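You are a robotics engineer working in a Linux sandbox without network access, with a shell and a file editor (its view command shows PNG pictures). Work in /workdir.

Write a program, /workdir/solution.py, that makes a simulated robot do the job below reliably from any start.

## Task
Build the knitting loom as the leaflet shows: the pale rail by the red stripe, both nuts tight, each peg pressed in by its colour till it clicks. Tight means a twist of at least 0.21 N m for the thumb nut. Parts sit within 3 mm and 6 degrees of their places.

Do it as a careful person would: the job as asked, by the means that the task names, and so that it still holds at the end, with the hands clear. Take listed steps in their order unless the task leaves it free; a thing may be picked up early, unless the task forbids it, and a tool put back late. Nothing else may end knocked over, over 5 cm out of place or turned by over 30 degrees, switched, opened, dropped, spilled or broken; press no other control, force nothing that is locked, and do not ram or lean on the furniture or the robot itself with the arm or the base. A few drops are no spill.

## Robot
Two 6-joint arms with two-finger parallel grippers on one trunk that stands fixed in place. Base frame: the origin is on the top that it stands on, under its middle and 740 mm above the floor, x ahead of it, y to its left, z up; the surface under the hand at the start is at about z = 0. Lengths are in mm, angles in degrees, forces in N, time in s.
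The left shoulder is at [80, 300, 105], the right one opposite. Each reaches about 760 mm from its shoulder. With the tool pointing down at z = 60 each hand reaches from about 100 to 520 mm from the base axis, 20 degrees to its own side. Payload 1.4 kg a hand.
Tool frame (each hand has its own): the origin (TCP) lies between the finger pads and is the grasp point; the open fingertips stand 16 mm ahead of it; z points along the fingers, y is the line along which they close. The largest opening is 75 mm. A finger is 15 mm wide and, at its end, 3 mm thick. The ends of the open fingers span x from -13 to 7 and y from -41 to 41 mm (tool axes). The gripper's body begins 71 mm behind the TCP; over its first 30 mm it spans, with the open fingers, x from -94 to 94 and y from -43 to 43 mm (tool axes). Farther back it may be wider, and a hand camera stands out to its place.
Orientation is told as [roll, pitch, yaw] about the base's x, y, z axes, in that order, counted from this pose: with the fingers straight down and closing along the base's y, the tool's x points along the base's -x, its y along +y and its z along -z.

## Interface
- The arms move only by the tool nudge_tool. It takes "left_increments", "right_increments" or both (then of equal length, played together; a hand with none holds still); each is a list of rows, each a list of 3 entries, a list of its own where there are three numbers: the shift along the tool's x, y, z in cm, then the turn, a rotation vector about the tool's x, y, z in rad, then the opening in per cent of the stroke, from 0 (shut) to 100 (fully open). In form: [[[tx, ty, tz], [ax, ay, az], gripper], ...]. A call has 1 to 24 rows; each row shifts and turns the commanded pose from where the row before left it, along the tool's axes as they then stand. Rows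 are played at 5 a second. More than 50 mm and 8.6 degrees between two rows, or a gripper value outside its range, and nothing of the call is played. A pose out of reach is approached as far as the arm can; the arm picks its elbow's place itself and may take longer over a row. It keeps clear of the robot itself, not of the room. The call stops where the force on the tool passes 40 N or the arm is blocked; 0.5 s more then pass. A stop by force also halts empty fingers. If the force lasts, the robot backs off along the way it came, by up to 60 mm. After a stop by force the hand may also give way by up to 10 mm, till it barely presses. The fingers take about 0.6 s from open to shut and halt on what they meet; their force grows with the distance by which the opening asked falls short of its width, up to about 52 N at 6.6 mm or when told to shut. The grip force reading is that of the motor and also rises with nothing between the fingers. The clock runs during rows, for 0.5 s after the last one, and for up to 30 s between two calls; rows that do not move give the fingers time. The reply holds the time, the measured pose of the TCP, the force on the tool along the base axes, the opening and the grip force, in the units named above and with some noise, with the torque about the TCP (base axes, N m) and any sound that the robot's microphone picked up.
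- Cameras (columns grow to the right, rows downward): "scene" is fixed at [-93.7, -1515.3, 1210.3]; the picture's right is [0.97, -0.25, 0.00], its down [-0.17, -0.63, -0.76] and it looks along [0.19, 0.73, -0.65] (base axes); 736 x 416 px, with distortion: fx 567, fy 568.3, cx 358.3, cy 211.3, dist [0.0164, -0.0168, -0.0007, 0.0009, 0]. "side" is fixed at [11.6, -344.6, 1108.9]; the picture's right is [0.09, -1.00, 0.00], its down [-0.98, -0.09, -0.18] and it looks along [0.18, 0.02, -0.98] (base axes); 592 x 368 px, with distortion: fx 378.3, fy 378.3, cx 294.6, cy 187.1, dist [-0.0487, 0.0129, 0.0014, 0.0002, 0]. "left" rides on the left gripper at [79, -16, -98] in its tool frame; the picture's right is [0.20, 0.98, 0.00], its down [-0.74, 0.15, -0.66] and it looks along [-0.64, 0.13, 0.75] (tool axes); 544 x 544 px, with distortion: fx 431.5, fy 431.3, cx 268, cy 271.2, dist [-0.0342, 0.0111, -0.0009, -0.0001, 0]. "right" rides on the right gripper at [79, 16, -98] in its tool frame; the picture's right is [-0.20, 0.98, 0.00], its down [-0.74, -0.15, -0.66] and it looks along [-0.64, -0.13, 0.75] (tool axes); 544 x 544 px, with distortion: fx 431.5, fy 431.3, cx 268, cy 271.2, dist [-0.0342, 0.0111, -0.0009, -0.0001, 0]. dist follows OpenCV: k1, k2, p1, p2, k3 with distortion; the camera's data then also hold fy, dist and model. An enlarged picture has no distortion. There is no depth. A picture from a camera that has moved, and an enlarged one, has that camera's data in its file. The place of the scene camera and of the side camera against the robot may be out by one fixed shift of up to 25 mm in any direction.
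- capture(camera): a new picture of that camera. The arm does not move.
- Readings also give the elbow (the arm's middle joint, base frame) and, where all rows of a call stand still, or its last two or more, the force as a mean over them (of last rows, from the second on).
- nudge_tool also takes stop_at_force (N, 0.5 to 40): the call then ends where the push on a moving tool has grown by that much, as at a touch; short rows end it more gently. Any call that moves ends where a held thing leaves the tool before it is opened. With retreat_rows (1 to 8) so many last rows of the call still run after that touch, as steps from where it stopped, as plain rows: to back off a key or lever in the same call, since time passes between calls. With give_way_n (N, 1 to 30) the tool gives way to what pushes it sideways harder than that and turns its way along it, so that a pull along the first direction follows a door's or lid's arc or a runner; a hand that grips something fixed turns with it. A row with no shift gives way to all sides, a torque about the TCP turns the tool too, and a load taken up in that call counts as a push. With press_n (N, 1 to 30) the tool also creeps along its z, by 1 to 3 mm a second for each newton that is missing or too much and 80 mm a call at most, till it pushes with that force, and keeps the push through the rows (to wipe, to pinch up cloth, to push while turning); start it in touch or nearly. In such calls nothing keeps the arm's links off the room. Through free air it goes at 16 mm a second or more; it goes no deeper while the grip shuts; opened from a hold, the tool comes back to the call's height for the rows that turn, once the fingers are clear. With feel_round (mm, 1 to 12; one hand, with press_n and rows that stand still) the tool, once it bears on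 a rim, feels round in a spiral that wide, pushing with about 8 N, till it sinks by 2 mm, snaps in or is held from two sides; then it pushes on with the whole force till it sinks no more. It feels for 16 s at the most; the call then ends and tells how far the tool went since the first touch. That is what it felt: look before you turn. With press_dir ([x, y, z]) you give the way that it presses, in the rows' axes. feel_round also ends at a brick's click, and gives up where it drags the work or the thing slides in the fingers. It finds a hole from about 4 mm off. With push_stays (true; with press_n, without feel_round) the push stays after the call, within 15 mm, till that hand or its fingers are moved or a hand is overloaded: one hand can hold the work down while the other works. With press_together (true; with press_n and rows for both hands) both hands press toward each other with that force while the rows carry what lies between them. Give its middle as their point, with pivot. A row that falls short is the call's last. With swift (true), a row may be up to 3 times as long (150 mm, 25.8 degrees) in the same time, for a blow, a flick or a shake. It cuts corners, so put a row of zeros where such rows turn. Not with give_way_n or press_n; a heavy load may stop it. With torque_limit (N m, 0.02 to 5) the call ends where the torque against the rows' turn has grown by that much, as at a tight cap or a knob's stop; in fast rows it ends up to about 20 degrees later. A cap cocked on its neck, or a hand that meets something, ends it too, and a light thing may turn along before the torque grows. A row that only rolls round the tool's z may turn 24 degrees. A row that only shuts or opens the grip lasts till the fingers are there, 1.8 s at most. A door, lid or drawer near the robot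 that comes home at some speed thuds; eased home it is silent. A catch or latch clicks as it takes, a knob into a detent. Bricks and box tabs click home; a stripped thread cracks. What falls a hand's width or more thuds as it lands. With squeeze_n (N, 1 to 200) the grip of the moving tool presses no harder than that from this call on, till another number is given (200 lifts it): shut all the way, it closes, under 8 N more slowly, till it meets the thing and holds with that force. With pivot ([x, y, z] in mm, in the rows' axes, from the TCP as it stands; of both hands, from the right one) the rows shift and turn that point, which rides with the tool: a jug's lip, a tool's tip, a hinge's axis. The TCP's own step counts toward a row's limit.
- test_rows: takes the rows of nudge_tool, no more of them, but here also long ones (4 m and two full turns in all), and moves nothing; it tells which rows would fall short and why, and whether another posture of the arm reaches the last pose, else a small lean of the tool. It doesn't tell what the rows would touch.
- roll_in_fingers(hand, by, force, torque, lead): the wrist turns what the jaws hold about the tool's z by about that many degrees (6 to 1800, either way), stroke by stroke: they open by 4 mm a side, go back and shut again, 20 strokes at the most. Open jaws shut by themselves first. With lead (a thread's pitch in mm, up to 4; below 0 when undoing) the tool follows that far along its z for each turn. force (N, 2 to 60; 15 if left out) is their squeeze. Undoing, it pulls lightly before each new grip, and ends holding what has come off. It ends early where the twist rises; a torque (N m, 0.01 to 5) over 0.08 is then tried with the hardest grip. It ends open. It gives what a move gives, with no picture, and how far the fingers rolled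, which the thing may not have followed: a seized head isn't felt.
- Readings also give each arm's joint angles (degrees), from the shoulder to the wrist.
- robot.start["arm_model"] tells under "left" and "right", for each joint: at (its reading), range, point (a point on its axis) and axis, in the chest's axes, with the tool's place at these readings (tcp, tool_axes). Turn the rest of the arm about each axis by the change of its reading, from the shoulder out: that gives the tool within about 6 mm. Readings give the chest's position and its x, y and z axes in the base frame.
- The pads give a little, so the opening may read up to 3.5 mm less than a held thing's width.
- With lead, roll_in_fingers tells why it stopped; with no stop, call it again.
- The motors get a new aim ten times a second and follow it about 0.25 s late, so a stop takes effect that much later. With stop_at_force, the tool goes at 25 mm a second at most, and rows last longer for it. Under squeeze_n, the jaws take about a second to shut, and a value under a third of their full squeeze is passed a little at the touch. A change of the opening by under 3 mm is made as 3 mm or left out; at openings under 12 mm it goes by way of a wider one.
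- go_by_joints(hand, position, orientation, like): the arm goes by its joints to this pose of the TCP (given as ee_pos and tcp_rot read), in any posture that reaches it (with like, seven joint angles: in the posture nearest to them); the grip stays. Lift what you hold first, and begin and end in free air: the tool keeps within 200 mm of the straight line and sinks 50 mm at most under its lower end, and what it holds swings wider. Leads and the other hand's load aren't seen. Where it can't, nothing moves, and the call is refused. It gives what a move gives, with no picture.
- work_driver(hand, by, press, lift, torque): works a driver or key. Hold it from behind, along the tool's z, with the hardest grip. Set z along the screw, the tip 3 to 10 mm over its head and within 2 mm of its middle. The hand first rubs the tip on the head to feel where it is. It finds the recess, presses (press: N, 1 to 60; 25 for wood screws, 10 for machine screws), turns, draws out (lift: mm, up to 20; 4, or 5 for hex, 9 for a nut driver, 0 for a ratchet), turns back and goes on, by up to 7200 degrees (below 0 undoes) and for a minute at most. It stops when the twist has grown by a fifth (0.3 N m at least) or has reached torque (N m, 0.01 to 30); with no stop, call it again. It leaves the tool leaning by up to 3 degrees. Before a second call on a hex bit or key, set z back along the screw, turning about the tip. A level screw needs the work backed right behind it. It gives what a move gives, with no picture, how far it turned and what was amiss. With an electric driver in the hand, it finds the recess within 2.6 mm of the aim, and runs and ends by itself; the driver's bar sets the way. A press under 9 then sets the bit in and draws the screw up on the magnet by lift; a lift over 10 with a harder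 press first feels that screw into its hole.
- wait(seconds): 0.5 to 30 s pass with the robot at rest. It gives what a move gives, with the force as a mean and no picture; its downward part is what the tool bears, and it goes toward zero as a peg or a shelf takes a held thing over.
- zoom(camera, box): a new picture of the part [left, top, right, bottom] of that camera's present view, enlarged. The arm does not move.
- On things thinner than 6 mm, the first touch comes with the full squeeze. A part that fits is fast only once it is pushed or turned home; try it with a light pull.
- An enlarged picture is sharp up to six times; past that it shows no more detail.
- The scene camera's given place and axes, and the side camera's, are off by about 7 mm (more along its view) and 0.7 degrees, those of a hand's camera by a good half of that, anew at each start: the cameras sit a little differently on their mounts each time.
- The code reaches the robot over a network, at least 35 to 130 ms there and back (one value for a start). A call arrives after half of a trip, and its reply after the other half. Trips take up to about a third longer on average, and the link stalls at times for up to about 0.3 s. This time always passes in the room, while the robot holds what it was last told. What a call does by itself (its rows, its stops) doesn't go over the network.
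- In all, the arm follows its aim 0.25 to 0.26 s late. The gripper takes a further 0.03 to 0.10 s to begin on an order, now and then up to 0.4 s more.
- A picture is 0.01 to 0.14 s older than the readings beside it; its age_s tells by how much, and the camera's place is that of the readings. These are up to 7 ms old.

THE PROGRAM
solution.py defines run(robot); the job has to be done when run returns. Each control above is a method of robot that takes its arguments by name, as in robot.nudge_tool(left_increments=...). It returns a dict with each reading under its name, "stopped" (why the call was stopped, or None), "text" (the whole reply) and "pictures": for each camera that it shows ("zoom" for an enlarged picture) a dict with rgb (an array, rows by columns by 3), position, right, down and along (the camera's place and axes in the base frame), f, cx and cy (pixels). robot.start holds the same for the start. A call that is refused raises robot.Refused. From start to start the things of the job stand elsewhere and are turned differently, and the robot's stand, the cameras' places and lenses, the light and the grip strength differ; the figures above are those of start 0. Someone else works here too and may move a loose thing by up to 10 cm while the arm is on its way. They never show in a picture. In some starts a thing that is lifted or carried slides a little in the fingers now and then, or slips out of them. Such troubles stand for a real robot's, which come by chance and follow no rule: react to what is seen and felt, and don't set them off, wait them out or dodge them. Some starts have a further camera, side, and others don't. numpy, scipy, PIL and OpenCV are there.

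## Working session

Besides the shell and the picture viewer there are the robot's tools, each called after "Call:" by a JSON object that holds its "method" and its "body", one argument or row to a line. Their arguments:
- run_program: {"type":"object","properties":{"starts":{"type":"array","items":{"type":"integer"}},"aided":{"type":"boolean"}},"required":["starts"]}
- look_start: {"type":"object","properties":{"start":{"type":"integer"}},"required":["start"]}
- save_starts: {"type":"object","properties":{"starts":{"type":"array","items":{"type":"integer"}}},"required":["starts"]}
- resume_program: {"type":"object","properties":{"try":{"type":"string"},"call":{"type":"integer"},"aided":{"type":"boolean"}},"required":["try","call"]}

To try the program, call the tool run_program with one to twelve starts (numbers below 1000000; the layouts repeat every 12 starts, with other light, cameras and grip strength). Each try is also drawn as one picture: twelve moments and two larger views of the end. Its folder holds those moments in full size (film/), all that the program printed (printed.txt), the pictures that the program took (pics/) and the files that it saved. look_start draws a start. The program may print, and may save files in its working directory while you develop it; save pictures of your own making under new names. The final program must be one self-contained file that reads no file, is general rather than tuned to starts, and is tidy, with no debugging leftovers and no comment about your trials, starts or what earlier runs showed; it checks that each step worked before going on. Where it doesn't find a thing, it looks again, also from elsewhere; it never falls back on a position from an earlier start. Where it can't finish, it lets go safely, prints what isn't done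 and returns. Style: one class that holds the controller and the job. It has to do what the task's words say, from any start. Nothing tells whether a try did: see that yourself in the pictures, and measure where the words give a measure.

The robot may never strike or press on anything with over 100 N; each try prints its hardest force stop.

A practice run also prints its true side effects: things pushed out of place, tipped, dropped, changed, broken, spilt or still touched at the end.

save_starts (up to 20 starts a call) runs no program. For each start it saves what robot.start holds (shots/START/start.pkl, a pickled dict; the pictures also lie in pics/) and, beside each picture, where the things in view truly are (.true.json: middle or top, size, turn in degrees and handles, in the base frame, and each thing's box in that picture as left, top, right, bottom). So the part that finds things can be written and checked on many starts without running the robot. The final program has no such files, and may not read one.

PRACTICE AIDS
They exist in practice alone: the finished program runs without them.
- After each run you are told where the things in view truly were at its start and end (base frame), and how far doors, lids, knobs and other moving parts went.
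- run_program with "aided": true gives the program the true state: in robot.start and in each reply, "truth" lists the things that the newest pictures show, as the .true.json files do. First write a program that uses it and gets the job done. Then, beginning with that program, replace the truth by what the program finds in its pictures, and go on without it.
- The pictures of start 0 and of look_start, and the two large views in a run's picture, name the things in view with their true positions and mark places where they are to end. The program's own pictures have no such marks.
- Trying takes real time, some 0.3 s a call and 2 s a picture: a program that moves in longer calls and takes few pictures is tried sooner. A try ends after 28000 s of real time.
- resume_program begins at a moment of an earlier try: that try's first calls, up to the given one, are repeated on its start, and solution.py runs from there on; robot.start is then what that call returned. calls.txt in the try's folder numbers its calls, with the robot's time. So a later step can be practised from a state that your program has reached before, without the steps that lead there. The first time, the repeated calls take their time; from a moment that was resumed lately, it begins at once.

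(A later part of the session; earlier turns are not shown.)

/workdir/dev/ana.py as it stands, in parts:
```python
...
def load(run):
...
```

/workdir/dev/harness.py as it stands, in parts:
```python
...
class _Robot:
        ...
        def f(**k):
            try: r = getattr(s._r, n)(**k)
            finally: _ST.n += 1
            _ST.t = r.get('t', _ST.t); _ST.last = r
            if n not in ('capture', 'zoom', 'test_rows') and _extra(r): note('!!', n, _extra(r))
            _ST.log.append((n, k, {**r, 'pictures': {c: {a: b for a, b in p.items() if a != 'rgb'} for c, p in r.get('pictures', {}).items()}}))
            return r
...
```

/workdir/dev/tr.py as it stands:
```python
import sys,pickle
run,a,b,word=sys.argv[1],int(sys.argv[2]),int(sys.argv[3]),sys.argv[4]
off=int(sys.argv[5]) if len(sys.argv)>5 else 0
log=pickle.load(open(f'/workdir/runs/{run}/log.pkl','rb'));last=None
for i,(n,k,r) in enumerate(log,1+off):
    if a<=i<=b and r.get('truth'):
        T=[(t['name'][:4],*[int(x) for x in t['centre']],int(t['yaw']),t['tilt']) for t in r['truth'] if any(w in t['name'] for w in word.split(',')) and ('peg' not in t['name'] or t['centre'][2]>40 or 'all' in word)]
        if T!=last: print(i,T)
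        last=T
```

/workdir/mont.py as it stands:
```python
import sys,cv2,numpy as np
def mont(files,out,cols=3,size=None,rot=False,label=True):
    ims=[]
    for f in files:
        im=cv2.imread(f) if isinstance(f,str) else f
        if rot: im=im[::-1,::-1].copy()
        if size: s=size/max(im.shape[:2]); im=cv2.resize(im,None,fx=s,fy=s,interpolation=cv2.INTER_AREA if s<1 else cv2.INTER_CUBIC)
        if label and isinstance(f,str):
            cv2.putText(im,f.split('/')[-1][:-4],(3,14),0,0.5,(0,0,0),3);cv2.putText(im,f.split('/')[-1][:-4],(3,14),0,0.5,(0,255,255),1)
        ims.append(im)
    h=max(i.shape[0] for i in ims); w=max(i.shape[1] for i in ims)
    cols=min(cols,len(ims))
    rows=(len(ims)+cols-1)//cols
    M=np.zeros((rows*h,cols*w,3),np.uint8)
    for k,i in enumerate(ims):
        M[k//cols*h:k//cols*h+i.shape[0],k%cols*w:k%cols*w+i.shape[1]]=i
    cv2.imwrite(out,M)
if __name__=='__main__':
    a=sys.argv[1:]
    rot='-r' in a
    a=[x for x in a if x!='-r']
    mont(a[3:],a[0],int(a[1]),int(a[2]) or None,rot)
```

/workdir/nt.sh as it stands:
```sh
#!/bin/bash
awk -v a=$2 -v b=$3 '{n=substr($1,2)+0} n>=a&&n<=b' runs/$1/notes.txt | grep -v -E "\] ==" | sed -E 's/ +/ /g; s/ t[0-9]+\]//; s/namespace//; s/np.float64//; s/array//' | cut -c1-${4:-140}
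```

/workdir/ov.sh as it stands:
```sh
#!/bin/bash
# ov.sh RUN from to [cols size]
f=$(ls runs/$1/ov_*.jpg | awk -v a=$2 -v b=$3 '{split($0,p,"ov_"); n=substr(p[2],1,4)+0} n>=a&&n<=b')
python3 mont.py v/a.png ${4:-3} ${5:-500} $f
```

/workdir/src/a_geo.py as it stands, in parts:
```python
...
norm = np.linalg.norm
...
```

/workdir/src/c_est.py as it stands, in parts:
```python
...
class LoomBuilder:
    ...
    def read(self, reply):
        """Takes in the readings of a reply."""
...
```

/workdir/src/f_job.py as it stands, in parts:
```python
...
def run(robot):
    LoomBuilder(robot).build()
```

Call:
{"method": "run_program", "body": {
  "starts": [156,157,158,159,160,161,162,163,164,165,166,167],
  "aided": true
}}

```text
start 156: the program ran to its end; ended at 833 s after 491 calls; force stops 0; side effects: none; picture: runs/029_start156/film.png
truly, at the start (base frame, mm): knitting loom stand middle [275.0, -252.0, 41.0], turned -93.0 degrees; pale rail middle [386.0, -237.0, 11.0], turned -91.0 degrees; dark rail middle [469.0, -269.0, 11.0], turned -85.0 degrees; clamp bar middle [167.0, -125.0, 7.0], turned -14.0 degrees; clamp bar middle [462.0, -21.0, 7.0], turned -128.0 degrees; orange loom peg middle [243.0, -466.0, 34.0], turned 90.0 degrees; teal loom peg middle [358.0, -522.0, 7.0], turned 126.0 degrees; orange loom peg middle [243.0, -508.0, 34.0], turned 90.0 degrees; teal loom peg middle [383.0, -604.0, 7.0], turned 90.0 degrees; orange loom peg middle [177.0, -615.0, 7.0], turned -78.0 degrees; teal loom peg middle [89.0, -442.0, 7.0], turned -14.0 degrees; orange loom peg middle [386.0, -459.0, 7.0], turned -137.0 degrees; teal loom peg middle [288.0, -634.0, 34.0], turned 90.0 degrees; orange loom peg middle [288.0, -550.0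, 34.0], turned 90.0 degrees; teal loom peg middle [243.0, -592.0, 34.0], turned 90.0 degrees; thumb nut middle [62.0, 85.0, 8.0], turned 148.0 degrees
truly, at the end (base frame, mm): knitting loom stand middle [275.0, -252.0, 41.0], turned -93.0 degrees; pale rail middle [249.0, -210.0, 54.0], turned -93.0 degrees; dark rail middle [469.0, -269.0, 11.0], turned -85.0 degrees; clamp bar middle [167.0, -125.0, 7.0], turned -14.0 degrees; clamp bar middle [462.0, -21.0, 7.0], turned -128.0 degrees; orange loom peg middle [243.0, -466.0, 34.0], turned 90.0 degrees; teal loom peg middle [358.0, -522.0, 7.0], turned 126.0 degrees; orange loom peg middle [243.0, -508.0, 34.0], turned 90.0 degrees; teal loom peg middle [383.0, -604.0, 7.0], turned 90.0 degrees; orange loom peg middle [177.0, -615.0, 7.0], turned -78.0 degrees; teal loom peg middle [89.0, -442.0, 7.0], turned -14.0 degrees; orange loom peg middle [386.0, -459.0, 7.0], turned -137.0 degrees; teal loom peg middle [288.0, -634.0, 34.0], turned 90.0 degrees; orange loom peg middle [288.0, -550.0, 34.0], turned 90.0 degrees; teal loom peg middle [243.0, -592.0, 34.0], turned 90.0 degrees; thumb nut middle [62.0, 85.0, 8.0], turned 148.0 degrees
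Not done: pale rail, dark rail, left clamp bar, right clamp bar, left thumb nut, right thumb nut, peg 1 of the dark rail, peg 2 of the dark rail, peg 3 of the dark rail, peg 4 of the dark rail, peg 5 of the dark rail, peg 1 of the pale rail, peg 2 of the pale rail, peg 3 of the pale rail, peg 4 of the pale rail, peg 5 of the pale rail. The last trouble: the fingers can't get at a part.

start 157: the program ran to its end; ended at 857 s after 743 calls; force stops 0; side effects: none; picture: runs/029_start157/film.png
truly, at the start (base frame, mm): knitting loom stand middle [243.0, -218.0, 41.0], turned -102.0 degrees; pale rail middle [412.0, -198.0, 11.0], turned -89.0 degrees; dark rail middle [466.0, -298.0, 11.0], turned 88.0 degrees; clamp bar middle [85.0, -39.0, 7.0], turned -2.0 degrees; clamp bar middle [261.0, 16.0, 7.0], turned 84.0 degrees; orange loom peg middle [324.0, -420.0, 7.0], turned -180.0 degrees; teal loom peg middle [386.0, -513.0, 7.0], turned 4.0 degrees; orange loom peg middle [243.0, -508.0, 34.0], turned 90.0 degrees; teal loom peg middle [433.0, -566.0, 7.0], turned -81.0 degrees; orange loom peg middle [112.0, -631.0, 7.0], turned -77.0 degrees; teal loom peg middle [243.0, -550.0, 34.0], turned 90.0 degrees; orange loom peg middle [327.0, -476.0, 7.0], turned 84.0 degrees; teal loom peg middle [366.0, -576.0, 7.0], turned -65.0 degrees; orange loom peg middle [288.0, -550.0, 34.0], turned 90.0 degrees; teal loom peg middle [243.0, -592.0, 34.0], turned 90.0 degrees; thumb nut middle [249.0, 236.0, 8.0], turned 77.0 degrees
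truly, at the end (base frame, mm): knitting loom stand middle [243.0, -218.0, 41.0], turned -102.0 degrees; pale rail middle [214.0, -213.0, 45.0], turned -102.0 degrees; dark rail middle [270.0, -224.0, 45.0], turned 78.0 degrees; clamp bar middle [215.0, -345.0, 63.0], turned -102.0 degrees; clamp bar middle [269.0, -91.0, 63.0], turned 78.0 degrees; orange loom peg middle [324.0, -420.0, 7.0], turned -180.0 degrees; teal loom peg middle [386.0, -513.0, 7.0], turned 4.0 degrees; orange loom peg middle [243.0, -508.0, 34.0], turned 90.0 degrees; teal loom peg middle [433.0, -566.0, 7.0], turned -81.0 degrees; orange loom peg middle [112.0, -631.0, 7.0], turned -77.0 degrees; teal loom peg middle [243.0, -550.0, 34.0], turned 90.0 degrees; orange loom peg middle [327.0, -476.0, 7.0], turned 84.0 degrees; teal loom peg middle [366.0, -576.0, 7.0], turned -65.0 degrees; orange loom peg middle [288.0, -550.0, 34.0], turned 90.0 degrees; teal loom peg middle [243.0, -592.0, 34.0], turned 90.0 degrees; thumb nut middle [214.0, 162.0, 15.0], turned 151.0 degrees
Not done: right thumb nut, peg 1 of the dark rail, peg 2 of the dark rail, peg 3 of the dark rail, peg 4 of the dark rail, peg 5 of the dark rail, peg 1 of the pale rail, peg 2 of the pale rail, peg 3 of the pale rail, peg 4 of the pale rail, peg 5 of the pale rail. The last trouble: a nut part was not where it had been.

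start 158: the program ran to its end; ended at 1676 s after 1418 calls; force stops 1, the hardest at 46 N; side effects: none; picture: runs/029_start158/film.png
truly, at the start (base frame, mm): knitting loom stand middle [280.0, -250.0, 41.0], turned -90.0 degrees; pale rail middle [380.0, -236.0, 11.0], turned -94.0 degrees; dark rail middle [441.0, -377.0, 11.0], turned -89.0 degrees; clamp bar middle [349.0, 47.0, 7.0], turned -11.0 degrees; clamp bar middle [141.0, -136.0, 7.0], turned -122.0 degrees; orange loom peg middle [146.0, -444.0, 7.0], turned 9.0 degrees; teal loom peg middle [288.0, -508.0, 34.0], turned 90.0 degrees; orange loom peg middle [243.0, -508.0, 34.0], turned 90.0 degrees; teal loom peg middle [288.0, -592.0, 34.0], turned 90.0 degrees; orange loom peg middle [131.0, -643.0, 7.0], turned -46.0 degrees; teal loom peg middle [95.0, -503.0, 7.0], turned -103.0 degrees; orange loom peg middle [338.0, -479.0, 7.0], turned -139.0 degrees; teal loom peg middle [288.0, -634.0, 34.0], turned 90.0 degrees; orange loom peg middle [288.0, -550.0, 34.0], turned 90.0 degrees; teal loom peg middle [186.0, -547.0, 7.0], turned 85.0 degrees; thumb nut middle [285.0, 22.0, 8.0], turned -54.0 degrees
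truly, at the end (base frame, mm): 
Not done: left thumb nut, right thumb nut, peg 1 of the dark rail, peg 2 of the dark rail, peg 3 of the dark rail, peg 4 of the dark rail, peg 5 of the dark rail, peg 1 of the pale rail, peg 2 of the pale rail, peg 3 of the pale rail, peg 4 of the pale rail, peg 5 of the pale rail. The last trouble: stopped in row 12 (right hand): the force on the tool passed its limit at 46 N (the readings are from after the stop); the commanded pose is now the measured one.

start 159: the program ran to its end; ended at 2420 s after 1534 calls; force stops 0; side effects: none; picture: runs/029_start159/film.png
truly, at the start (base frame, mm): knitting loom stand middle [265.0, -253.0, 41.0], turned -89.0 degrees; pale rail middle [379.0, -322.0, 11.0], turned -92.0 degrees; dark rail middle [468.0, -142.0, 11.0], turned -95.0 degrees; clamp bar middle [401.0, -12.0, 7.0], turned 176.0 degrees; clamp bar middle [140.0, -76.0, 7.0], turned 57.0 degrees; orange loom peg middle [165.0, -389.0, 7.0], turned 78.0 degrees; teal loom peg middle [288.0, -508.0, 34.0], turned 90.0 degrees; orange loom peg middle [70.0, -432.0, 7.0], turned -34.0 degrees; teal loom peg middle [385.0, -538.0, 7.0], turned 30.0 degrees; orange loom peg middle [133.0, -735.0, 7.0], turned -95.0 degrees; teal loom peg middle [152.0, -530.0, 7.0], turned 131.0 degrees; orange loom peg middle [288.0, -466.0, 34.0], turned 90.0 degrees; teal loom peg middle [431.0, -602.0, 7.0], turned 127.0 degrees; orange loom peg middle [288.0, -550.0, 34.0], turned 90.0 degrees; teal loom peg middle [243.0, -592.0, 34.0], turned 90.0 degrees; thumb nut middle [244.0, 74.0, 8.0], turned 126.0 degrees
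truly, at the end (base frame, mm): knitting loom stand middle [265.0, -253.0, 41.0], turned -89.0 degrees; pale rail middle [237.0, -253.0, 45.0], turned 91.0 degrees; dark rail middle [293.0, -252.0, 45.0], turned -89.0 degrees; clamp bar middle [267.0, -382.0, 63.0], turned 91.0 degrees; clamp bar middle [263.0, -123.0, 63.0], turned -89.0 degrees; orange loom peg middle [292.0, -212.0, 72.0], turned -161.0 degrees; teal loom peg middle [294.0, -332.0, 73.0], turned 151.0 degrees; orange loom peg middle [238.0, -333.0, 72.0], turned 146.0 degrees; teal loom peg middle [292.0, -172.0, 73.0], turned -139.0 degrees; orange loom peg middle [237.0, -253.0, 73.0], turned 75.0 degrees; teal loom peg middle [293.0, -252.0, 73.0], turned -163.0 degrees; orange loom peg middle [265.0, -433.0, 7.0], turned 97.0 degrees; teal loom peg middle [238.0, -293.0, 72.0], turned -175.0 degrees; orange loom peg middle [293.0, -292.0, 72.0], turned 152.0 degrees; teal loom peg middle [237.0, -213.0, 72.0], turned -83.0 degrees; thumb nut middle [267.0, -383.0, 77.0], turned 95.0 degrees
Not done: peg 5 of the pale rail. The last trouble: the fingers can't get at a part.

start 160: the program ran to its end; ended at 514 s after 576 calls; force stops 0; side effects: none; picture: runs/029_start160/film.png
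truly, at the start (base frame, mm): knitting loom stand middle [280.0, -235.0, 41.0], turned -91.0 degrees; pale rail middle [390.0, -250.0, 11.0], turned -90.0 degrees; dark rail middle [446.0, -237.0, 11.0], turned -93.0 degrees; clamp bar middle [283.0, 21.0, 7.0], turned -72.0 degrees; clamp bar middle [111.0, -102.0, 7.0], turned 21.0 degrees; orange loom peg middle [131.0, -389.0, 7.0], turned 178.0 degrees; teal loom peg middle [420.0, -463.0, 7.0], turned -57.0 degrees; orange loom peg middle [149.0, -479.0, 7.0], turned 164.0 degrees; teal loom peg middle [282.0, -577.0, 34.0], turned 89.0 degrees; orange loom peg middle [130.0, -711.0, 7.0], turned 164.0 degrees; teal loom peg middle [238.0, -534.0, 34.0], turned 89.0 degrees; orange loom peg middle [337.0, -437.0, 7.0], turned -89.0 degrees; teal loom peg middle [339.0, -696.0, 7.0], turned -159.0 degrees; orange loom peg middle [283.0, -535.0, 34.0], turned 89.0 degrees; teal loom peg middle [155.0, -609.0, 7.0], turned 83.0 degrees; thumb nut middle [149.0, 85.0, 8.0], turned -37.0 degrees
truly, at the end (base frame, mm): knitting loom stand middle [280.0, -235.0, 41.0], turned -91.0 degrees; pale rail middle [252.0, -235.0, 45.0], turned -91.0 degrees; dark rail middle [369.0, -228.0, 13.0], turned -93.0 degrees; clamp bar middle [283.0, 21.0, 7.0], turned -72.0 degrees; clamp bar middle [111.0, -102.0, 7.0], turned 21.0 degrees; orange loom peg middle [131.0, -389.0, 7.0], turned 178.0 degrees; teal loom peg middle [420.0, -463.0, 7.0], turned -57.0 degrees; orange loom peg middle [149.0, -479.0, 7.0], turned 164.0 degrees; teal loom peg middle [282.0, -577.0, 34.0], turned 89.0 degrees; orange loom peg middle [130.0, -711.0, 7.0], turned 164.0 degrees; teal loom peg middle [238.0, -534.0, 34.0], turned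 89.0 degrees; orange loom peg middle [337.0, -437.0, 7.0], turned -89.0 degrees; teal loom peg middle [339.0, -696.0, 7.0], turned -159.0 degrees; orange loom peg middle [283.0, -535.0, 34.0], turned 89.0 degrees; teal loom peg middle [155.0, -609.0, 7.0], turned 83.0 degrees; thumb nut middle [149.0, 85.0, 8.0], turned -37.0 degrees
Not done: dark rail, left clamp bar, right clamp bar, left thumb nut, right thumb nut, peg 1 of the dark rail, peg 2 of the dark rail, peg 3 of the dark rail, peg 4 of the dark rail, peg 5 of the dark rail, peg 1 of the pale rail, peg 2 of the pale rail, peg 3 of the pale rail, peg 4 of the pale rail, peg 5 of the pale rail. The last trouble: a dark part was not where it had been.

start 161: the program ran to its end; ended at 372 s after 311 calls; force stops 0; side effects: none; picture: runs/029_start161/film.png
truly, at the start (base frame, mm): knitting loom stand middle [271.0, -258.0, 41.0], turned -90.0 degrees; pale rail middle [381.0, -245.0, 11.0], turned -93.0 degrees; dark rail middle [453.0, -258.0, 11.0], turned 99.0 degrees; clamp bar middle [476.0, -2.0, 7.0], turned -67.0 degrees; clamp bar middle [216.0, -27.0, 7.0], turned -102.0 degrees; orange loom peg middle [243.0, -466.0, 34.0], turned 90.0 degrees; teal loom peg middle [345.0, -521.0, 7.0], turned 53.0 degrees; orange loom peg middle [80.0, -502.0, 7.0], turned -90.0 degrees; teal loom peg middle [288.0, -592.0, 34.0], turned 90.0 degrees; orange loom peg middle [169.0, -702.0, 7.0], turned 161.0 degrees; teal loom peg middle [143.0, -524.0, 7.0], turned 69.0 degrees; orange loom peg middle [402.0, -437.0, 7.0], turned 171.0 degrees; teal loom peg middle [301.0, -696.0, 7.0], turned 173.0 degrees; orange loom peg middle [288.0, -550.0, 34.0], turned 90.0 degrees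; teal loom peg middle [163.0, -577.0, 7.0], turned 142.0 degrees; thumb nut middle [306.0, 103.0, 8.0], turned 128.0 degrees
truly, at the end (base frame, mm): knitting loom stand middle [271.0, -258.0, 41.0], turned -90.0 degrees; pale rail middle [399.0, -242.0, 13.0], turned -88.0 degrees; dark rail middle [454.0, -257.0, 11.0], turned 99.0 degrees; clamp bar middle [476.0, -2.0, 7.0], turned -67.0 degrees; clamp bar middle [216.0, -27.0, 7.0], turned -102.0 degrees; orange loom peg middle [243.0, -466.0, 34.0], turned 90.0 degrees; teal loom peg middle [345.0, -521.0, 7.0], turned 53.0 degrees; orange loom peg middle [80.0, -502.0, 7.0], turned -90.0 degrees; teal loom peg middle [288.0, -592.0, 34.0], turned 90.0 degrees; orange loom peg middle [169.0, -702.0, 7.0], turned 161.0 degrees; teal loom peg middle [143.0, -524.0, 7.0], turned 69.0 degrees; orange loom peg middle [402.0, -437.0, 7.0], turned 171.0 degrees; teal loom peg middle [301.0, -696.0, 7.0], turned 173.0 degrees; orange loom peg middle [288.0, -550.0, 34.0], turned 90.0 degrees; teal loom peg middle [163.0, -577.0, 7.0], turned 142.0 degrees; thumb nut middle [306.0, 103.0, 8.0], turned 128.0 degrees
Not done: pale rail, dark rail, left clamp bar, right clamp bar, left thumb nut, right thumb nut, peg 1 of the dark rail, peg 2 of the dark rail, peg 3 of the dark rail, peg 4 of the dark rail, peg 5 of the dark rail, peg 1 of the pale rail, peg 2 of the pale rail, peg 3 of the pale rail, peg 4 of the pale rail, peg 5 of the pale rail. The last trouble: a pale part was not where it had been.

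start 162: the program ran to its end; ended at 1607 s after 1429 calls; force stops 0; side effects: none; picture: runs/029_start162/film.png
truly, at the start (base frame, mm): knitting loom stand middle [268.0, -250.0, 41.0], turned -94.0 degrees; pale rail middle [384.0, -166.0, 11.0], turned -86.0 degrees; dark rail middle [461.0, -297.0, 11.0], turned -88.0 degrees; clamp bar middle [279.0, -21.0, 7.0], turned -169.0 degrees; clamp bar middle [131.0, -123.0, 7.0], turned 13.0 degrees; orange loom peg middle [102.0, -454.0, 7.0], turned -142.0 degrees; teal loom peg middle [386.0, -486.0, 7.0], turned 88.0 degrees; orange loom peg middle [196.0, -484.0, 7.0], turned -167.0 degrees; teal loom peg middle [288.0, -592.0, 34.0], turned 90.0 degrees; orange loom peg middle [181.0, -683.0, 7.0], turned -121.0 degrees; teal loom peg middle [160.0, -520.0, 7.0], turned 95.0 degrees; orange loom peg middle [387.0, -375.0, 7.0], turned 108.0 degrees; teal loom peg middle [355.0, -743.0, 7.0], turned -73.0 degrees; orange loom peg middle [380.0, -589.0, 7.0], turned -63.0 degrees; teal loom peg middle [83.0, -592.0, 7.0], turned -65.0 degrees; thumb nut middle [130.0, 27.0, 8.0], turned 127.0 degrees
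truly, at the end (base frame, mm): knitting loom stand middle [268.0, -250.0, 41.0], turned -94.0 degrees; pale rail middle [240.0, -249.0, 45.0], turned -94.0 degrees; dark rail middle [296.0, -252.0, 45.0], turned 86.0 degrees; clamp bar middle [260.0, -379.0, 63.0], turned 87.0 degrees; clamp bar middle [275.0, -121.0, 63.0], turned -94.0 degrees; orange loom peg middle [293.0, -292.0, 72.0], turned -176.0 degrees; teal loom peg middle [291.0, -332.0, 73.0], turned 153.0 degrees; orange loom peg middle [240.0, -249.0, 73.0], turned 173.0 degrees; teal loom peg middle [300.0, -172.0, 73.0], turned -173.0 degrees; orange loom peg middle [235.0, -329.0, 72.0], turned 155.0 degrees; teal loom peg middle [296.0, -252.0, 73.0], turned 157.0 degrees; orange loom peg middle [298.0, -212.0, 72.0], turned -160.0 degrees; teal loom peg middle [242.0, -209.0, 72.0], turned -131.0 degrees; orange loom peg middle [245.0, -169.0, 72.0], turned 123.0 degrees; teal loom peg middle [237.0, -289.0, 73.0], turned -174.0 degrees; thumb nut middle [276.0, -120.0, 77.0], turned 155.0 degrees
The loom is built.

start 163: the program ran to its end; ended at 510 s after 452 calls; force stops 0; side effects: none; picture: runs/029_start163/film.png
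truly, at the start (base frame, mm): knitting loom stand middle [261.0, -265.0, 41.0], turned -87.0 degrees; pale rail middle [379.0, -235.0, 11.0], turned -90.0 degrees; dark rail middle [435.0, -232.0, 11.0], turned -86.0 degrees; clamp bar middle [429.0, -15.0, 7.0], turned 158.0 degrees; clamp bar middle [185.0, -42.0, 7.0], turned -75.0 degrees; orange loom peg middle [243.0, -466.0, 34.0], turned 90.0 degrees; teal loom peg middle [347.0, -523.0, 7.0], turned -46.0 degrees; orange loom peg middle [68.0, -472.0, 7.0], turned -87.0 degrees; teal loom peg middle [431.0, -510.0, 7.0], turned 172.0 degrees; orange loom peg middle [203.0, -707.0, 7.0], turned -130.0 degrees; teal loom peg middle [243.0, -550.0, 34.0], turned 90.0 degrees; orange loom peg middle [387.0, -453.0, 7.0], turned 169.0 degrees; teal loom peg middle [283.0, -726.0, 7.0], turned 93.0 degrees; orange loom peg middle [371.0, -607.0, 7.0], turned -67.0 degrees; teal loom peg middle [192.0, -558.0, 7.0], turned 83.0 degrees; thumb nut middle [270.0, 52.0, 8.0], turned -119.0 degrees
truly, at the end (base frame, mm): knitting loom stand middle [261.0, -265.0, 41.0], turned -87.0 degrees; pale rail middle [233.0, -267.0, 45.0], turned -87.0 degrees; dark rail middle [354.0, -252.0, 13.0], turned -87.0 degrees; clamp bar middle [429.0, -15.0, 7.0], turned 158.0 degrees; clamp bar middle [185.0, -42.0, 7.0], turned -75.0 degrees; orange loom peg middle [243.0, -466.0, 34.0], turned 90.0 degrees; teal loom peg middle [347.0, -523.0, 7.0], turned -46.0 degrees; orange loom peg middle [68.0, -472.0, 7.0], turned -87.0 degrees; teal loom peg middle [431.0, -510.0, 7.0], turned 172.0 degrees; orange loom peg middle [203.0, -707.0, 7.0], turned -130.0 degrees; teal loom peg middle [243.0, -550.0, 34.0], turned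 90.0 degrees; orange loom peg middle [387.0, -453.0, 7.0], turned 169.0 degrees; teal loom peg middle [283.0, -726.0, 7.0], turned 93.0 degrees; orange loom peg middle [371.0, -607.0, 7.0], turned -67.0 degrees; teal loom peg middle [192.0, -558.0, 7.0], turned 83.0 degrees; thumb nut middle [270.0, 52.0, 8.0], turned -119.0 degrees
Not done: dark rail, left clamp bar, right clamp bar, left thumb nut, right thumb nut, peg 1 of the dark rail, peg 2 of the dark rail, peg 3 of the dark rail, peg 4 of the dark rail, peg 5 of the dark rail, peg 1 of the pale rail, peg 2 of the pale rail, peg 3 of the pale rail, peg 4 of the pale rail, peg 5 of the pale rail. The last trouble: a dark part was not where it had been.

start 164: the program ran to its end; ended at 560 s after 339 calls; force stops 0; side effects: none; picture: runs/029_start164/film.png
truly, at the start (base frame, mm): knitting loom stand middle [280.0, -200.0, 41.0], turned -90.0 degrees; pale rail middle [411.0, -224.0, 11.0], turned -93.0 degrees; dark rail middle [479.0, -90.0, 11.0], turned 94.0 degrees; clamp bar middle [390.0, 52.0, 7.0], turned -69.0 degrees; clamp bar middle [266.0, 15.0, 7.0], turned -123.0 degrees; orange loom peg middle [156.0, -274.0, 7.0], turned -158.0 degrees; teal loom peg middle [473.0, -434.0, 7.0], turned -103.0 degrees; orange loom peg middle [243.0, -458.0, 34.0], turned 90.0 degrees; teal loom peg middle [405.0, -533.0, 7.0], turned 13.0 degrees; orange loom peg middle [164.0, -502.0, 7.0], turned -151.0 degrees; teal loom peg middle [243.0, -500.0, 34.0], turned 90.0 degrees; orange loom peg middle [430.0, -410.0, 7.0], turned 81.0 degrees; teal loom peg middle [176.0, -675.0, 7.0], turned -115.0 degrees; orange loom peg middle [288.0, -500.0, 34.0], turned 90.0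 degrees; teal loom peg middle [243.0, -542.0, 34.0], turned 90.0 degrees; thumb nut middle [163.0, 126.0, 8.0], turned 163.0 degrees
truly, at the end (base frame, mm): knitting loom stand middle [280.0, -200.0, 41.0], turned -90.0 degrees; pale rail middle [373.0, -172.0, 11.0], turned -84.0 degrees; dark rail middle [479.0, -90.0, 11.0], turned 94.0 degrees; clamp bar middle [390.0, 52.0, 7.0], turned -69.0 degrees; clamp bar middle [266.0, 15.0, 7.0], turned -123.0 degrees; orange loom peg middle [168.0, -114.0, 7.0], turned -169.0 degrees; teal loom peg middle [473.0, -434.0, 7.0], turned -103.0 degrees; orange loom peg middle [243.0, -458.0, 34.0], turned 90.0 degrees; teal loom peg middle [405.0, -533.0, 7.0], turned 13.0 degrees; orange loom peg middle [164.0, -502.0, 7.0], turned -151.0 degrees; teal loom peg middle [243.0, -500.0, 34.0], turned 90.0 degrees; orange loom peg middle [430.0, -410.0, 7.0], turned 81.0 degrees; teal loom peg middle [176.0, -675.0, 7.0], turned -115.0 degrees; orange loom peg middle [288.0, -500.0, 34.0], turned 90.0 degrees; teal loom peg middle [243.0, -542.0, 34.0], turned 90.0 degrees; thumb nut middle [163.0, 126.0, 8.0], turned 163.0 degrees
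Not done: pale rail, dark rail, left clamp bar, right clamp bar, left thumb nut, right thumb nut, peg 1 of the dark rail, peg 2 of the dark rail, peg 3 of the dark rail, peg 4 of the dark rail, peg 5 of the dark rail, peg 1 of the pale rail, peg 2 of the pale rail, peg 3 of the pale rail, peg 4 of the pale rail, peg 5 of the pale rail. The last trouble: the pale rail is nowhere to be seen.

start 165: the program ran to its end; ended at 327 s after 332 calls; force stops 0; side effects: none; picture: runs/029_start165/film.png
truly, at the start (base frame, mm): knitting loom stand middle [267.0, -253.0, 41.0], turned -85.0 degrees; pale rail middle [381.0, -242.0, 11.0], turned -92.0 degrees; dark rail middle [444.0, -226.0, 11.0], turned -90.0 degrees; clamp bar middle [378.0, 6.0, 7.0], turned -42.0 degrees; clamp bar middle [248.0, -14.0, 7.0], turned -121.0 degrees; orange loom peg middle [150.0, -338.0, 7.0], turned 103.0 degrees; teal loom peg middle [414.0, -454.0, 7.0], turned 100.0 degrees; orange loom peg middle [243.0, -508.0, 34.0], turned 90.0 degrees; teal loom peg middle [322.0, -604.0, 7.0], turned 154.0 degrees; orange loom peg middle [123.0, -699.0, 7.0], turned -76.0 degrees; teal loom peg middle [243.0, -550.0, 34.0], turned 90.0 degrees; orange loom peg middle [363.0, -489.0, 7.0], turned 116.0 degrees; teal loom peg middle [344.0, -725.0, 7.0], turned -108.0 degrees; orange loom peg middle [350.0, -563.0, 7.0], turned 156.0 degrees; teal loom peg middle [90.0, -500.0, 7.0], turned 160.0 degrees; thumb nut middle [121.0, 47.0, 8.0], turned 126.0 degrees
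truly, at the end (base frame, mm): knitting loom stand middle [267.0, -253.0, 41.0], turned -85.0 degrees; pale rail middle [359.0, -238.0, 13.0], turned -88.0 degrees; dark rail middle [444.0, -226.0, 11.0], turned -90.0 degrees; clamp bar middle [378.0, 6.0, 7.0], turned -42.0 degrees; clamp bar middle [248.0, -14.0, 7.0], turned -121.0 degrees; orange loom peg middle [150.0, -338.0, 7.0], turned 103.0 degrees; teal loom peg middle [414.0, -454.0, 7.0], turned 100.0 degrees; orange loom peg middle [243.0, -508.0, 34.0], turned 90.0 degrees; teal loom peg middle [322.0, -604.0, 7.0], turned 154.0 degrees; orange loom peg middle [123.0, -699.0, 7.0], turned -76.0 degrees; teal loom peg middle [243.0, -550.0, 34.0], turned 90.0 degrees; orange loom peg middle [363.0, -489.0, 7.0], turned 116.0 degrees; teal loom peg middle [344.0, -725.0, 7.0], turned -108.0 degrees; orange loom peg middle [350.0, -563.0, 7.0], turned 156.0 degrees; teal loom peg middle [90.0, -500.0, 7.0], turned 160.0 degrees; thumb nut middle [121.0, 47.0, 8.0], turned 126.0 degrees
Not done: pale rail, dark rail, left clamp bar, right clamp bar, left thumb nut, right thumb nut, peg 1 of the dark rail, peg 2 of the dark rail, peg 3 of the dark rail, peg 4 of the dark rail, peg 5 of the dark rail, peg 1 of the pale rail, peg 2 of the pale rail, peg 3 of the pale rail, peg 4 of the pale rail, peg 5 of the pale rail. The last trouble: a pale part was not where it had been.

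start 166: the program ran to its end; ended at 6604 s after 5604 calls; force stops 0; side effects: none; picture: runs/029_start166/film.png
truly, at the start (base frame, mm): knitting loom stand middle [280.0, -150.0, 41.0], turned -90.0 degrees; pale rail middle [403.0, -155.0, 11.0], turned -88.0 degrees; dark rail middle [478.0, -195.0, 11.0], turned 84.0 degrees; clamp bar middle [119.0, -127.0, 7.0], turned 99.0 degrees; clamp bar middle [352.0, 89.0, 7.0], turned -68.0 degrees; orange loom peg middle [171.0, -350.0, 7.0], turned 85.0 degrees; teal loom peg middle [323.0, -396.0, 7.0], turned 93.0 degrees; orange loom peg middle [243.0, -408.0, 34.0], turned 90.0 degrees; teal loom peg middle [364.0, -526.0, 7.0], turned 53.0 degrees; orange loom peg middle [187.0, -521.0, 7.0], turned -148.0 degrees; teal loom peg middle [243.0, -450.0, 34.0], turned 90.0 degrees; orange loom peg middle [393.0, -345.0, 7.0], turned 67.0 degrees; teal loom peg middle [352.0, -604.0, 7.0], turned -114.0 degrees; orange loom peg middle [430.0, -437.0, 7.0], turned 153.0 degrees; teal loom peg middle [243.0, -492.0, 34.0], turned 90.0 degrees; thumb nut middle [163.0, 180.0, 8.0], turned 153.0 degrees
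truly, at the end (base frame, mm): knitting loom stand middle [281.0, -151.0, 41.0], turned -91.0 degrees; pale rail middle [252.0, -152.0, 45.0], turned -91.0 degrees; dark rail middle [308.0, -152.0, 45.0], turned 89.0 degrees; clamp bar middle [282.0, -21.0, 63.0], turned 89.0 degrees; clamp bar middle [278.0, -281.0, 63.0], turned -92.0 degrees; orange loom peg middle [171.0, -350.0, 7.0], turned 85.0 degrees; teal loom peg middle [323.0, -396.0, 7.0], turned 93.0 degrees; orange loom peg middle [243.0, -408.0, 34.0], turned 90.0 degrees; teal loom peg middle [364.0, -526.0, 7.0], turned 53.0 degrees; orange loom peg middle [187.0, -521.0, 7.0], turned -148.0 degrees; teal loom peg middle [243.0, -450.0, 34.0], turned 90.0 degrees; orange loom peg middle [393.0, -345.0, 7.0], turned 67.0 degrees; teal loom peg middle [352.0, -604.0, 7.0], turned -114.0 degrees; orange loom peg middle [430.0, -437.0, 7.0], turned 153.0 degrees; teal loom peg middle [243.0, -492.0, 34.0], turned 90.0 degrees; thumb nut middle [282.0, -21.0, 77.0], turned -157.0 degrees
Not done: right thumb nut, peg 1 of the dark rail, peg 2 of the dark rail, peg 3 of the dark rail, peg 4 of the dark rail, peg 5 of the dark rail, peg 1 of the pale rail, peg 2 of the pale rail, peg 3 of the pale rail, peg 4 of the pale rail, peg 5 of the pale rail. The last trouble: test drop nut.

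start 167: the program ran to its end; ended at 475 s after 289 calls; force stops 0; side effects: none; picture: runs/029_start167/film.png
truly, at the start (base frame, mm): knitting loom stand middle [280.0, -150.0, 41.0], turned -90.0 degrees; pale rail middle [408.0, -187.0, 11.0], turned -88.0 degrees; dark rail middle [473.0, -135.0, 11.0], turned 93.0 degrees; clamp bar middle [169.0, 82.0, 7.0], turned -165.0 degrees; clamp bar middle [346.0, 85.0, 7.0], turned 86.0 degrees; orange loom peg middle [132.0, -185.0, 7.0], turned 85.0 degrees; teal loom peg middle [411.0, -403.0, 7.0], turned 83.0 degrees; orange loom peg middle [158.0, -372.0, 7.0], turned -4.0 degrees; teal loom peg middle [288.0, -492.0, 34.0], turned 90.0 degrees; orange loom peg middle [262.0, -596.0, 7.0], turned -85.0 degrees; teal loom peg middle [87.0, -422.0, 7.0], turned 162.0 degrees; orange loom peg middle [344.0, -336.0, 7.0], turned 138.0 degrees; teal loom peg middle [422.0, -508.0, 7.0], turned -89.0 degrees; orange loom peg middle [288.0, -450.0, 34.0], turned 90.0 degrees; teal loom peg middle [96.0, -499.0, 7.0], turned -90.0 degrees; thumb nut middle [64.0, 140.0, 8.0], turned -83.0 degrees
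truly, at the end (base frame, mm): knitting loom stand middle [280.0, -150.0, 41.0], turned -90.0 degrees; pale rail middle [386.0, -144.0, 11.0], turned -86.0 degrees; dark rail middle [473.0, -135.0, 11.0], turned 93.0 degrees; clamp bar middle [169.0, 82.0, 7.0], turned -165.0 degrees; clamp bar middle [346.0, 85.0, 7.0], turned 86.0 degrees; orange loom peg middle [132.0, -185.0, 7.0], turned 85.0 degrees; teal loom peg middle [411.0, -403.0, 7.0], turned 83.0 degrees; orange loom peg middle [158.0, -372.0, 7.0], turned -4.0 degrees; teal loom peg middle [288.0, -492.0, 34.0], turned 90.0 degrees; orange loom peg middle [262.0, -596.0, 7.0], turned -85.0 degrees; teal loom peg middle [87.0, -422.0, 7.0], turned 162.0 degrees; orange loom peg middle [344.0, -336.0, 7.0], turned 138.0 degrees; teal loom peg middle [422.0, -508.0, 7.0], turned -89.0 degrees; orange loom peg middle [288.0, -450.0, 34.0], turned 90.0 degrees; teal loom peg middle [96.0, -499.0, 7.0], turned -90.0 degrees; thumb nut middle [64.0, 140.0, 8.0], turned -83.0 degrees
Not done: pale rail, dark rail, left clamp bar, right clamp bar, left thumb nut, right thumb nut, peg 1 of the dark rail, peg 2 of the dark rail, peg 3 of the dark rail, peg 4 of the dark rail, peg 5 of the dark rail, peg 1 of the pale rail, peg 2 of the pale rail, peg 3 of the pale rail, peg 4 of the pale rail, peg 5 of the pale rail. The last trouble: the pale rail is nowhere to be seen.
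```

```bash
cd /workdir && cat > dev/drops.py <<'E'
import pickle,glob,re,sys,numpy as np
W={'pale':'pale','dark':'dark','bar':'clamp','nut':'thumb','orange':'orange','teal':'teal'}
for d in sorted(glob.glob(f'/workdir/runs/{sys.argv[1]}_start*')):
    log=pickle.load(open(d+'/log.pkl','rb'));out=[];N=open(d+'/notes.txt').read()
    for m in list(re.finditer(r'\[(\d+) t\d+\] DROP (\w+) (\d+)',N))[:14]:
        i,k,n=int(m[1]),m[2],m[3];p=np.array(log[i-1][2]['right_ee_pos'])
        T=[t for j in range(i+2,min(i+6,len(log))) for t in log[j][2].get('truth') or [] if W[k] in t['name']][::-1]
        t=min(T,key=lambda t:round(np.linalg.norm((np.array(t['centre'])-p)[:2])/15)) if T else None
        out.append(f"{i}:{k[:3]} n{n} h{p[2]:.0f} "+(f"z{t['centre'][2]:.0f}/{t['tilt']}" if t else '?'))
    print(d[-3:],'; '.join(out))
E
python3 dev/drops.py 029; python3 - <<'E'
import glob,sys
sys.path.insert(0,'/workdir')
import cv2,re
from mont import mont
def pick(run,n,k=0):
    fs=sorted(glob.glob(f'/workdir/runs/029_start{run}/ov_*.jpg'));return [f for f in fs if int(f.split('ov_')[1][:4])>=n][k]
def last(run): return int(re.findall(r'\[(\d+) t\d+\] DROP',open(f'/workdir/runs/029_start{run}/notes.txt').read())[-1])
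fs=[pick(r,last(r),k) for r,k in ((156,0),(157,0),(157,2),(160,0),(161,0),(163,0),(164,0),(167,0))]
import subprocess;subprocess.run(['python3','mont.py','v/a.png','4','470']+fs)
E
```

```text
156 
157 70:pal n2 h123 z11/0; 168:bar n4 h122 z11/7; 283:bar n2 h41 z7/0; 310:bar n6 h123 z7/0; 529:nut n2 h47 z15/90
158 159:bar n3 h106 z7/0; 272:nut n6 h115 z8/0; 309:nut n4 h98 z8/0; 1027:nut n2 h118 ?
159 226:bar n3 h106 z7/0; 407:nut n5 h112 z8/0; 597:ora n5 h179 z7/87; 668:tea n1 h179 z34/0; 742:tea n1 h178 z24/90; 821:ora n5 h145 z7/87; 940:tea n1 h52 z7/87; 1025:ora n1 h80 z7/87; 1050:ora n2 h81 z7/87; 1075:ora n3 h82 z7/87; 1101:ora n5 h99 z25/87; 1236:tea n1 h54 z7/87; 1351:ora n3 h66 z7/87; 1445:tea n5 h120 z7/87
160 138:dar n3 h106 z13/90
161 70:pal n5 h118 z13/90
162 91:pal n3 h122 z11/0; 287:nut n4 h109 ?; 322:nut n5 h116 z8/0; 687:tea n2 h119 z7/87; 773:ora n1 h120 z7/87; 1258:tea n4 h120 z7/87; 1370:ora n5 h57 z7/87
163 75:pal n2 h122 z11/0; 148:dar n4 h105 z13/90
164 128:pal n6 h117 z11/180
165 74:pal n2 h127 z13/90
166 231:bar n2 h48 z7/0; 530:nut n1 h61 z77/0; 609:nut n3 h140 z77/0
167 80:pal n6 h121 z11/180Traceback (most recent call last):
  File "<stdin>", line 8, in <module>
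  File "<stdin>", line 7, in last
IndexError: list index out of range
```

View /workdir/v/a.png

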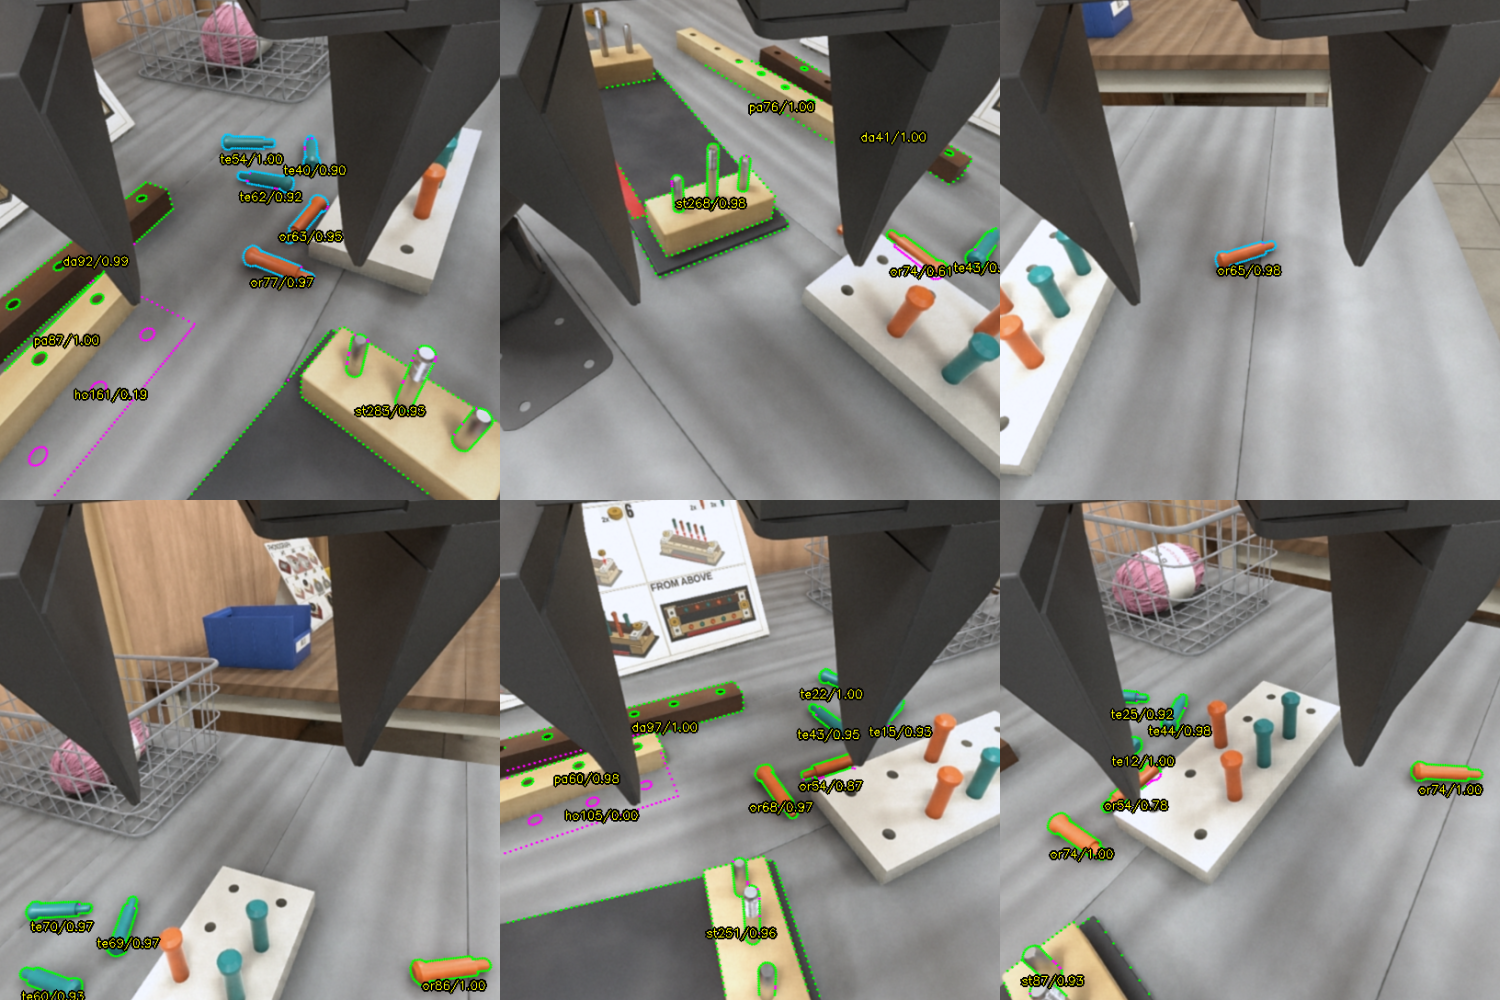

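```bash
cd /workdir && ./nt.sh 029_start156 48 130 180 | head -30; python3 dev/tr.py 029_start156 60 130 pale | head -20; ./ov.sh 029_start156 68 82 3 500
```

```text
[48 survey {'stand': 1, 'holder': 1, 'pale': 1, 'dark': 1, 'bar': 2, 'nut': 2, 'orange': 5, 'teal': 5}
[48 STEP pale rail
[54 pick pale [ 363.51 -241.89 11.03] 0.49 (spot=(0, 0, 9.5), heading=0, skew=0, lean=0, width=26, cost=0.0, direct=True, opening=40)
[58 surprise pale table 67.17 245 1.0 [-1.86 0.39 -0.95 0.07 0.06 -0.11]
[58 surprise dark table 47.04 234 0.98 [-1.63 0.37 -1.55 0.23 0.15 -0.03]
[68 at grip [ 0.62 0.35 -0.2 0. 0.03 0.07] [-1.1, 0.6, 1.7]
[71 held 25.8 [0.04 0.96 8.81] [-0. -0.01 -1. ]
[73 surprise dark table 14.01 60 1.0 [ 0.68 -0.17 0.7 0.05 -0.02 -0.11]
[73 attempt 0 [0. 0.]
[77 TWIN pale 274 0.92 281 0.97
[81 in pale [-0.51 0.06 28.39 0.07 -0.2 ] 2.6
[82 in pale [-0.41 0.59 26. -0.03 -0.18] 3.4
[83 down [ 2.08 3.01 5.09 -0.67 -0.01] 31.0
[87 left pale False None [ 0. 0. 8.34 0. 0. -0. ]
[88 pick pale [ 224.54 -253.31 53.18] 0.34 (spot=(0, 0, 9.5), heading=0, skew=0, lean=0, width=26, cost=0.0, direct=True, opening=40)
[103 TROUBLE a pale part was not where it had been
[111 pick pale [ 226.23 -255.22 53.17] 0.38 (spot=(0, 0, 9.5), heading=0, skew=0, lean=0, width=26, cost=0.0, direct=True, opening=40)
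[119 TROUBLE a pale part was not where it had been
[128 pick pale [ 207.62 -423.54 11. ] 24.95 (spot=(0, 0, 9.5), heading=180, skew=0, lean=28, width=26, cost=0.9333333333333333, direct=False, opening=40)
60 [('pale', 386, -237, 11, -91, 0)]
69 [('pale', 385, -237, 11, -91, 0)]
70 [('pale', 385, -237, 39, -91, 0)]
71 [('pale', 384, -237, 39, -91, 0)]
72 [('pale', 249, -251, 97, -92, 1)]
74 [('pale', 247, -251, 82, -93, 0)]
75 [('pale', 247, -249, 82, -93, 1)]
78 [('pale', 248, -211, 82, -93, 0)]
79 [('pale', 249, -210, 79, -93, 0)]
80 [('pale', 249, -210, 76, -93, 0)]
81 [('pale', 249, -210, 74, -93, 1)]
82 [('pale', 248, -210, 71, -93, 2)]
83 [('pale', 248, -210, 54, -93, 14)]
85 [('pale', 249, -210, 54, -93, 14)]
```

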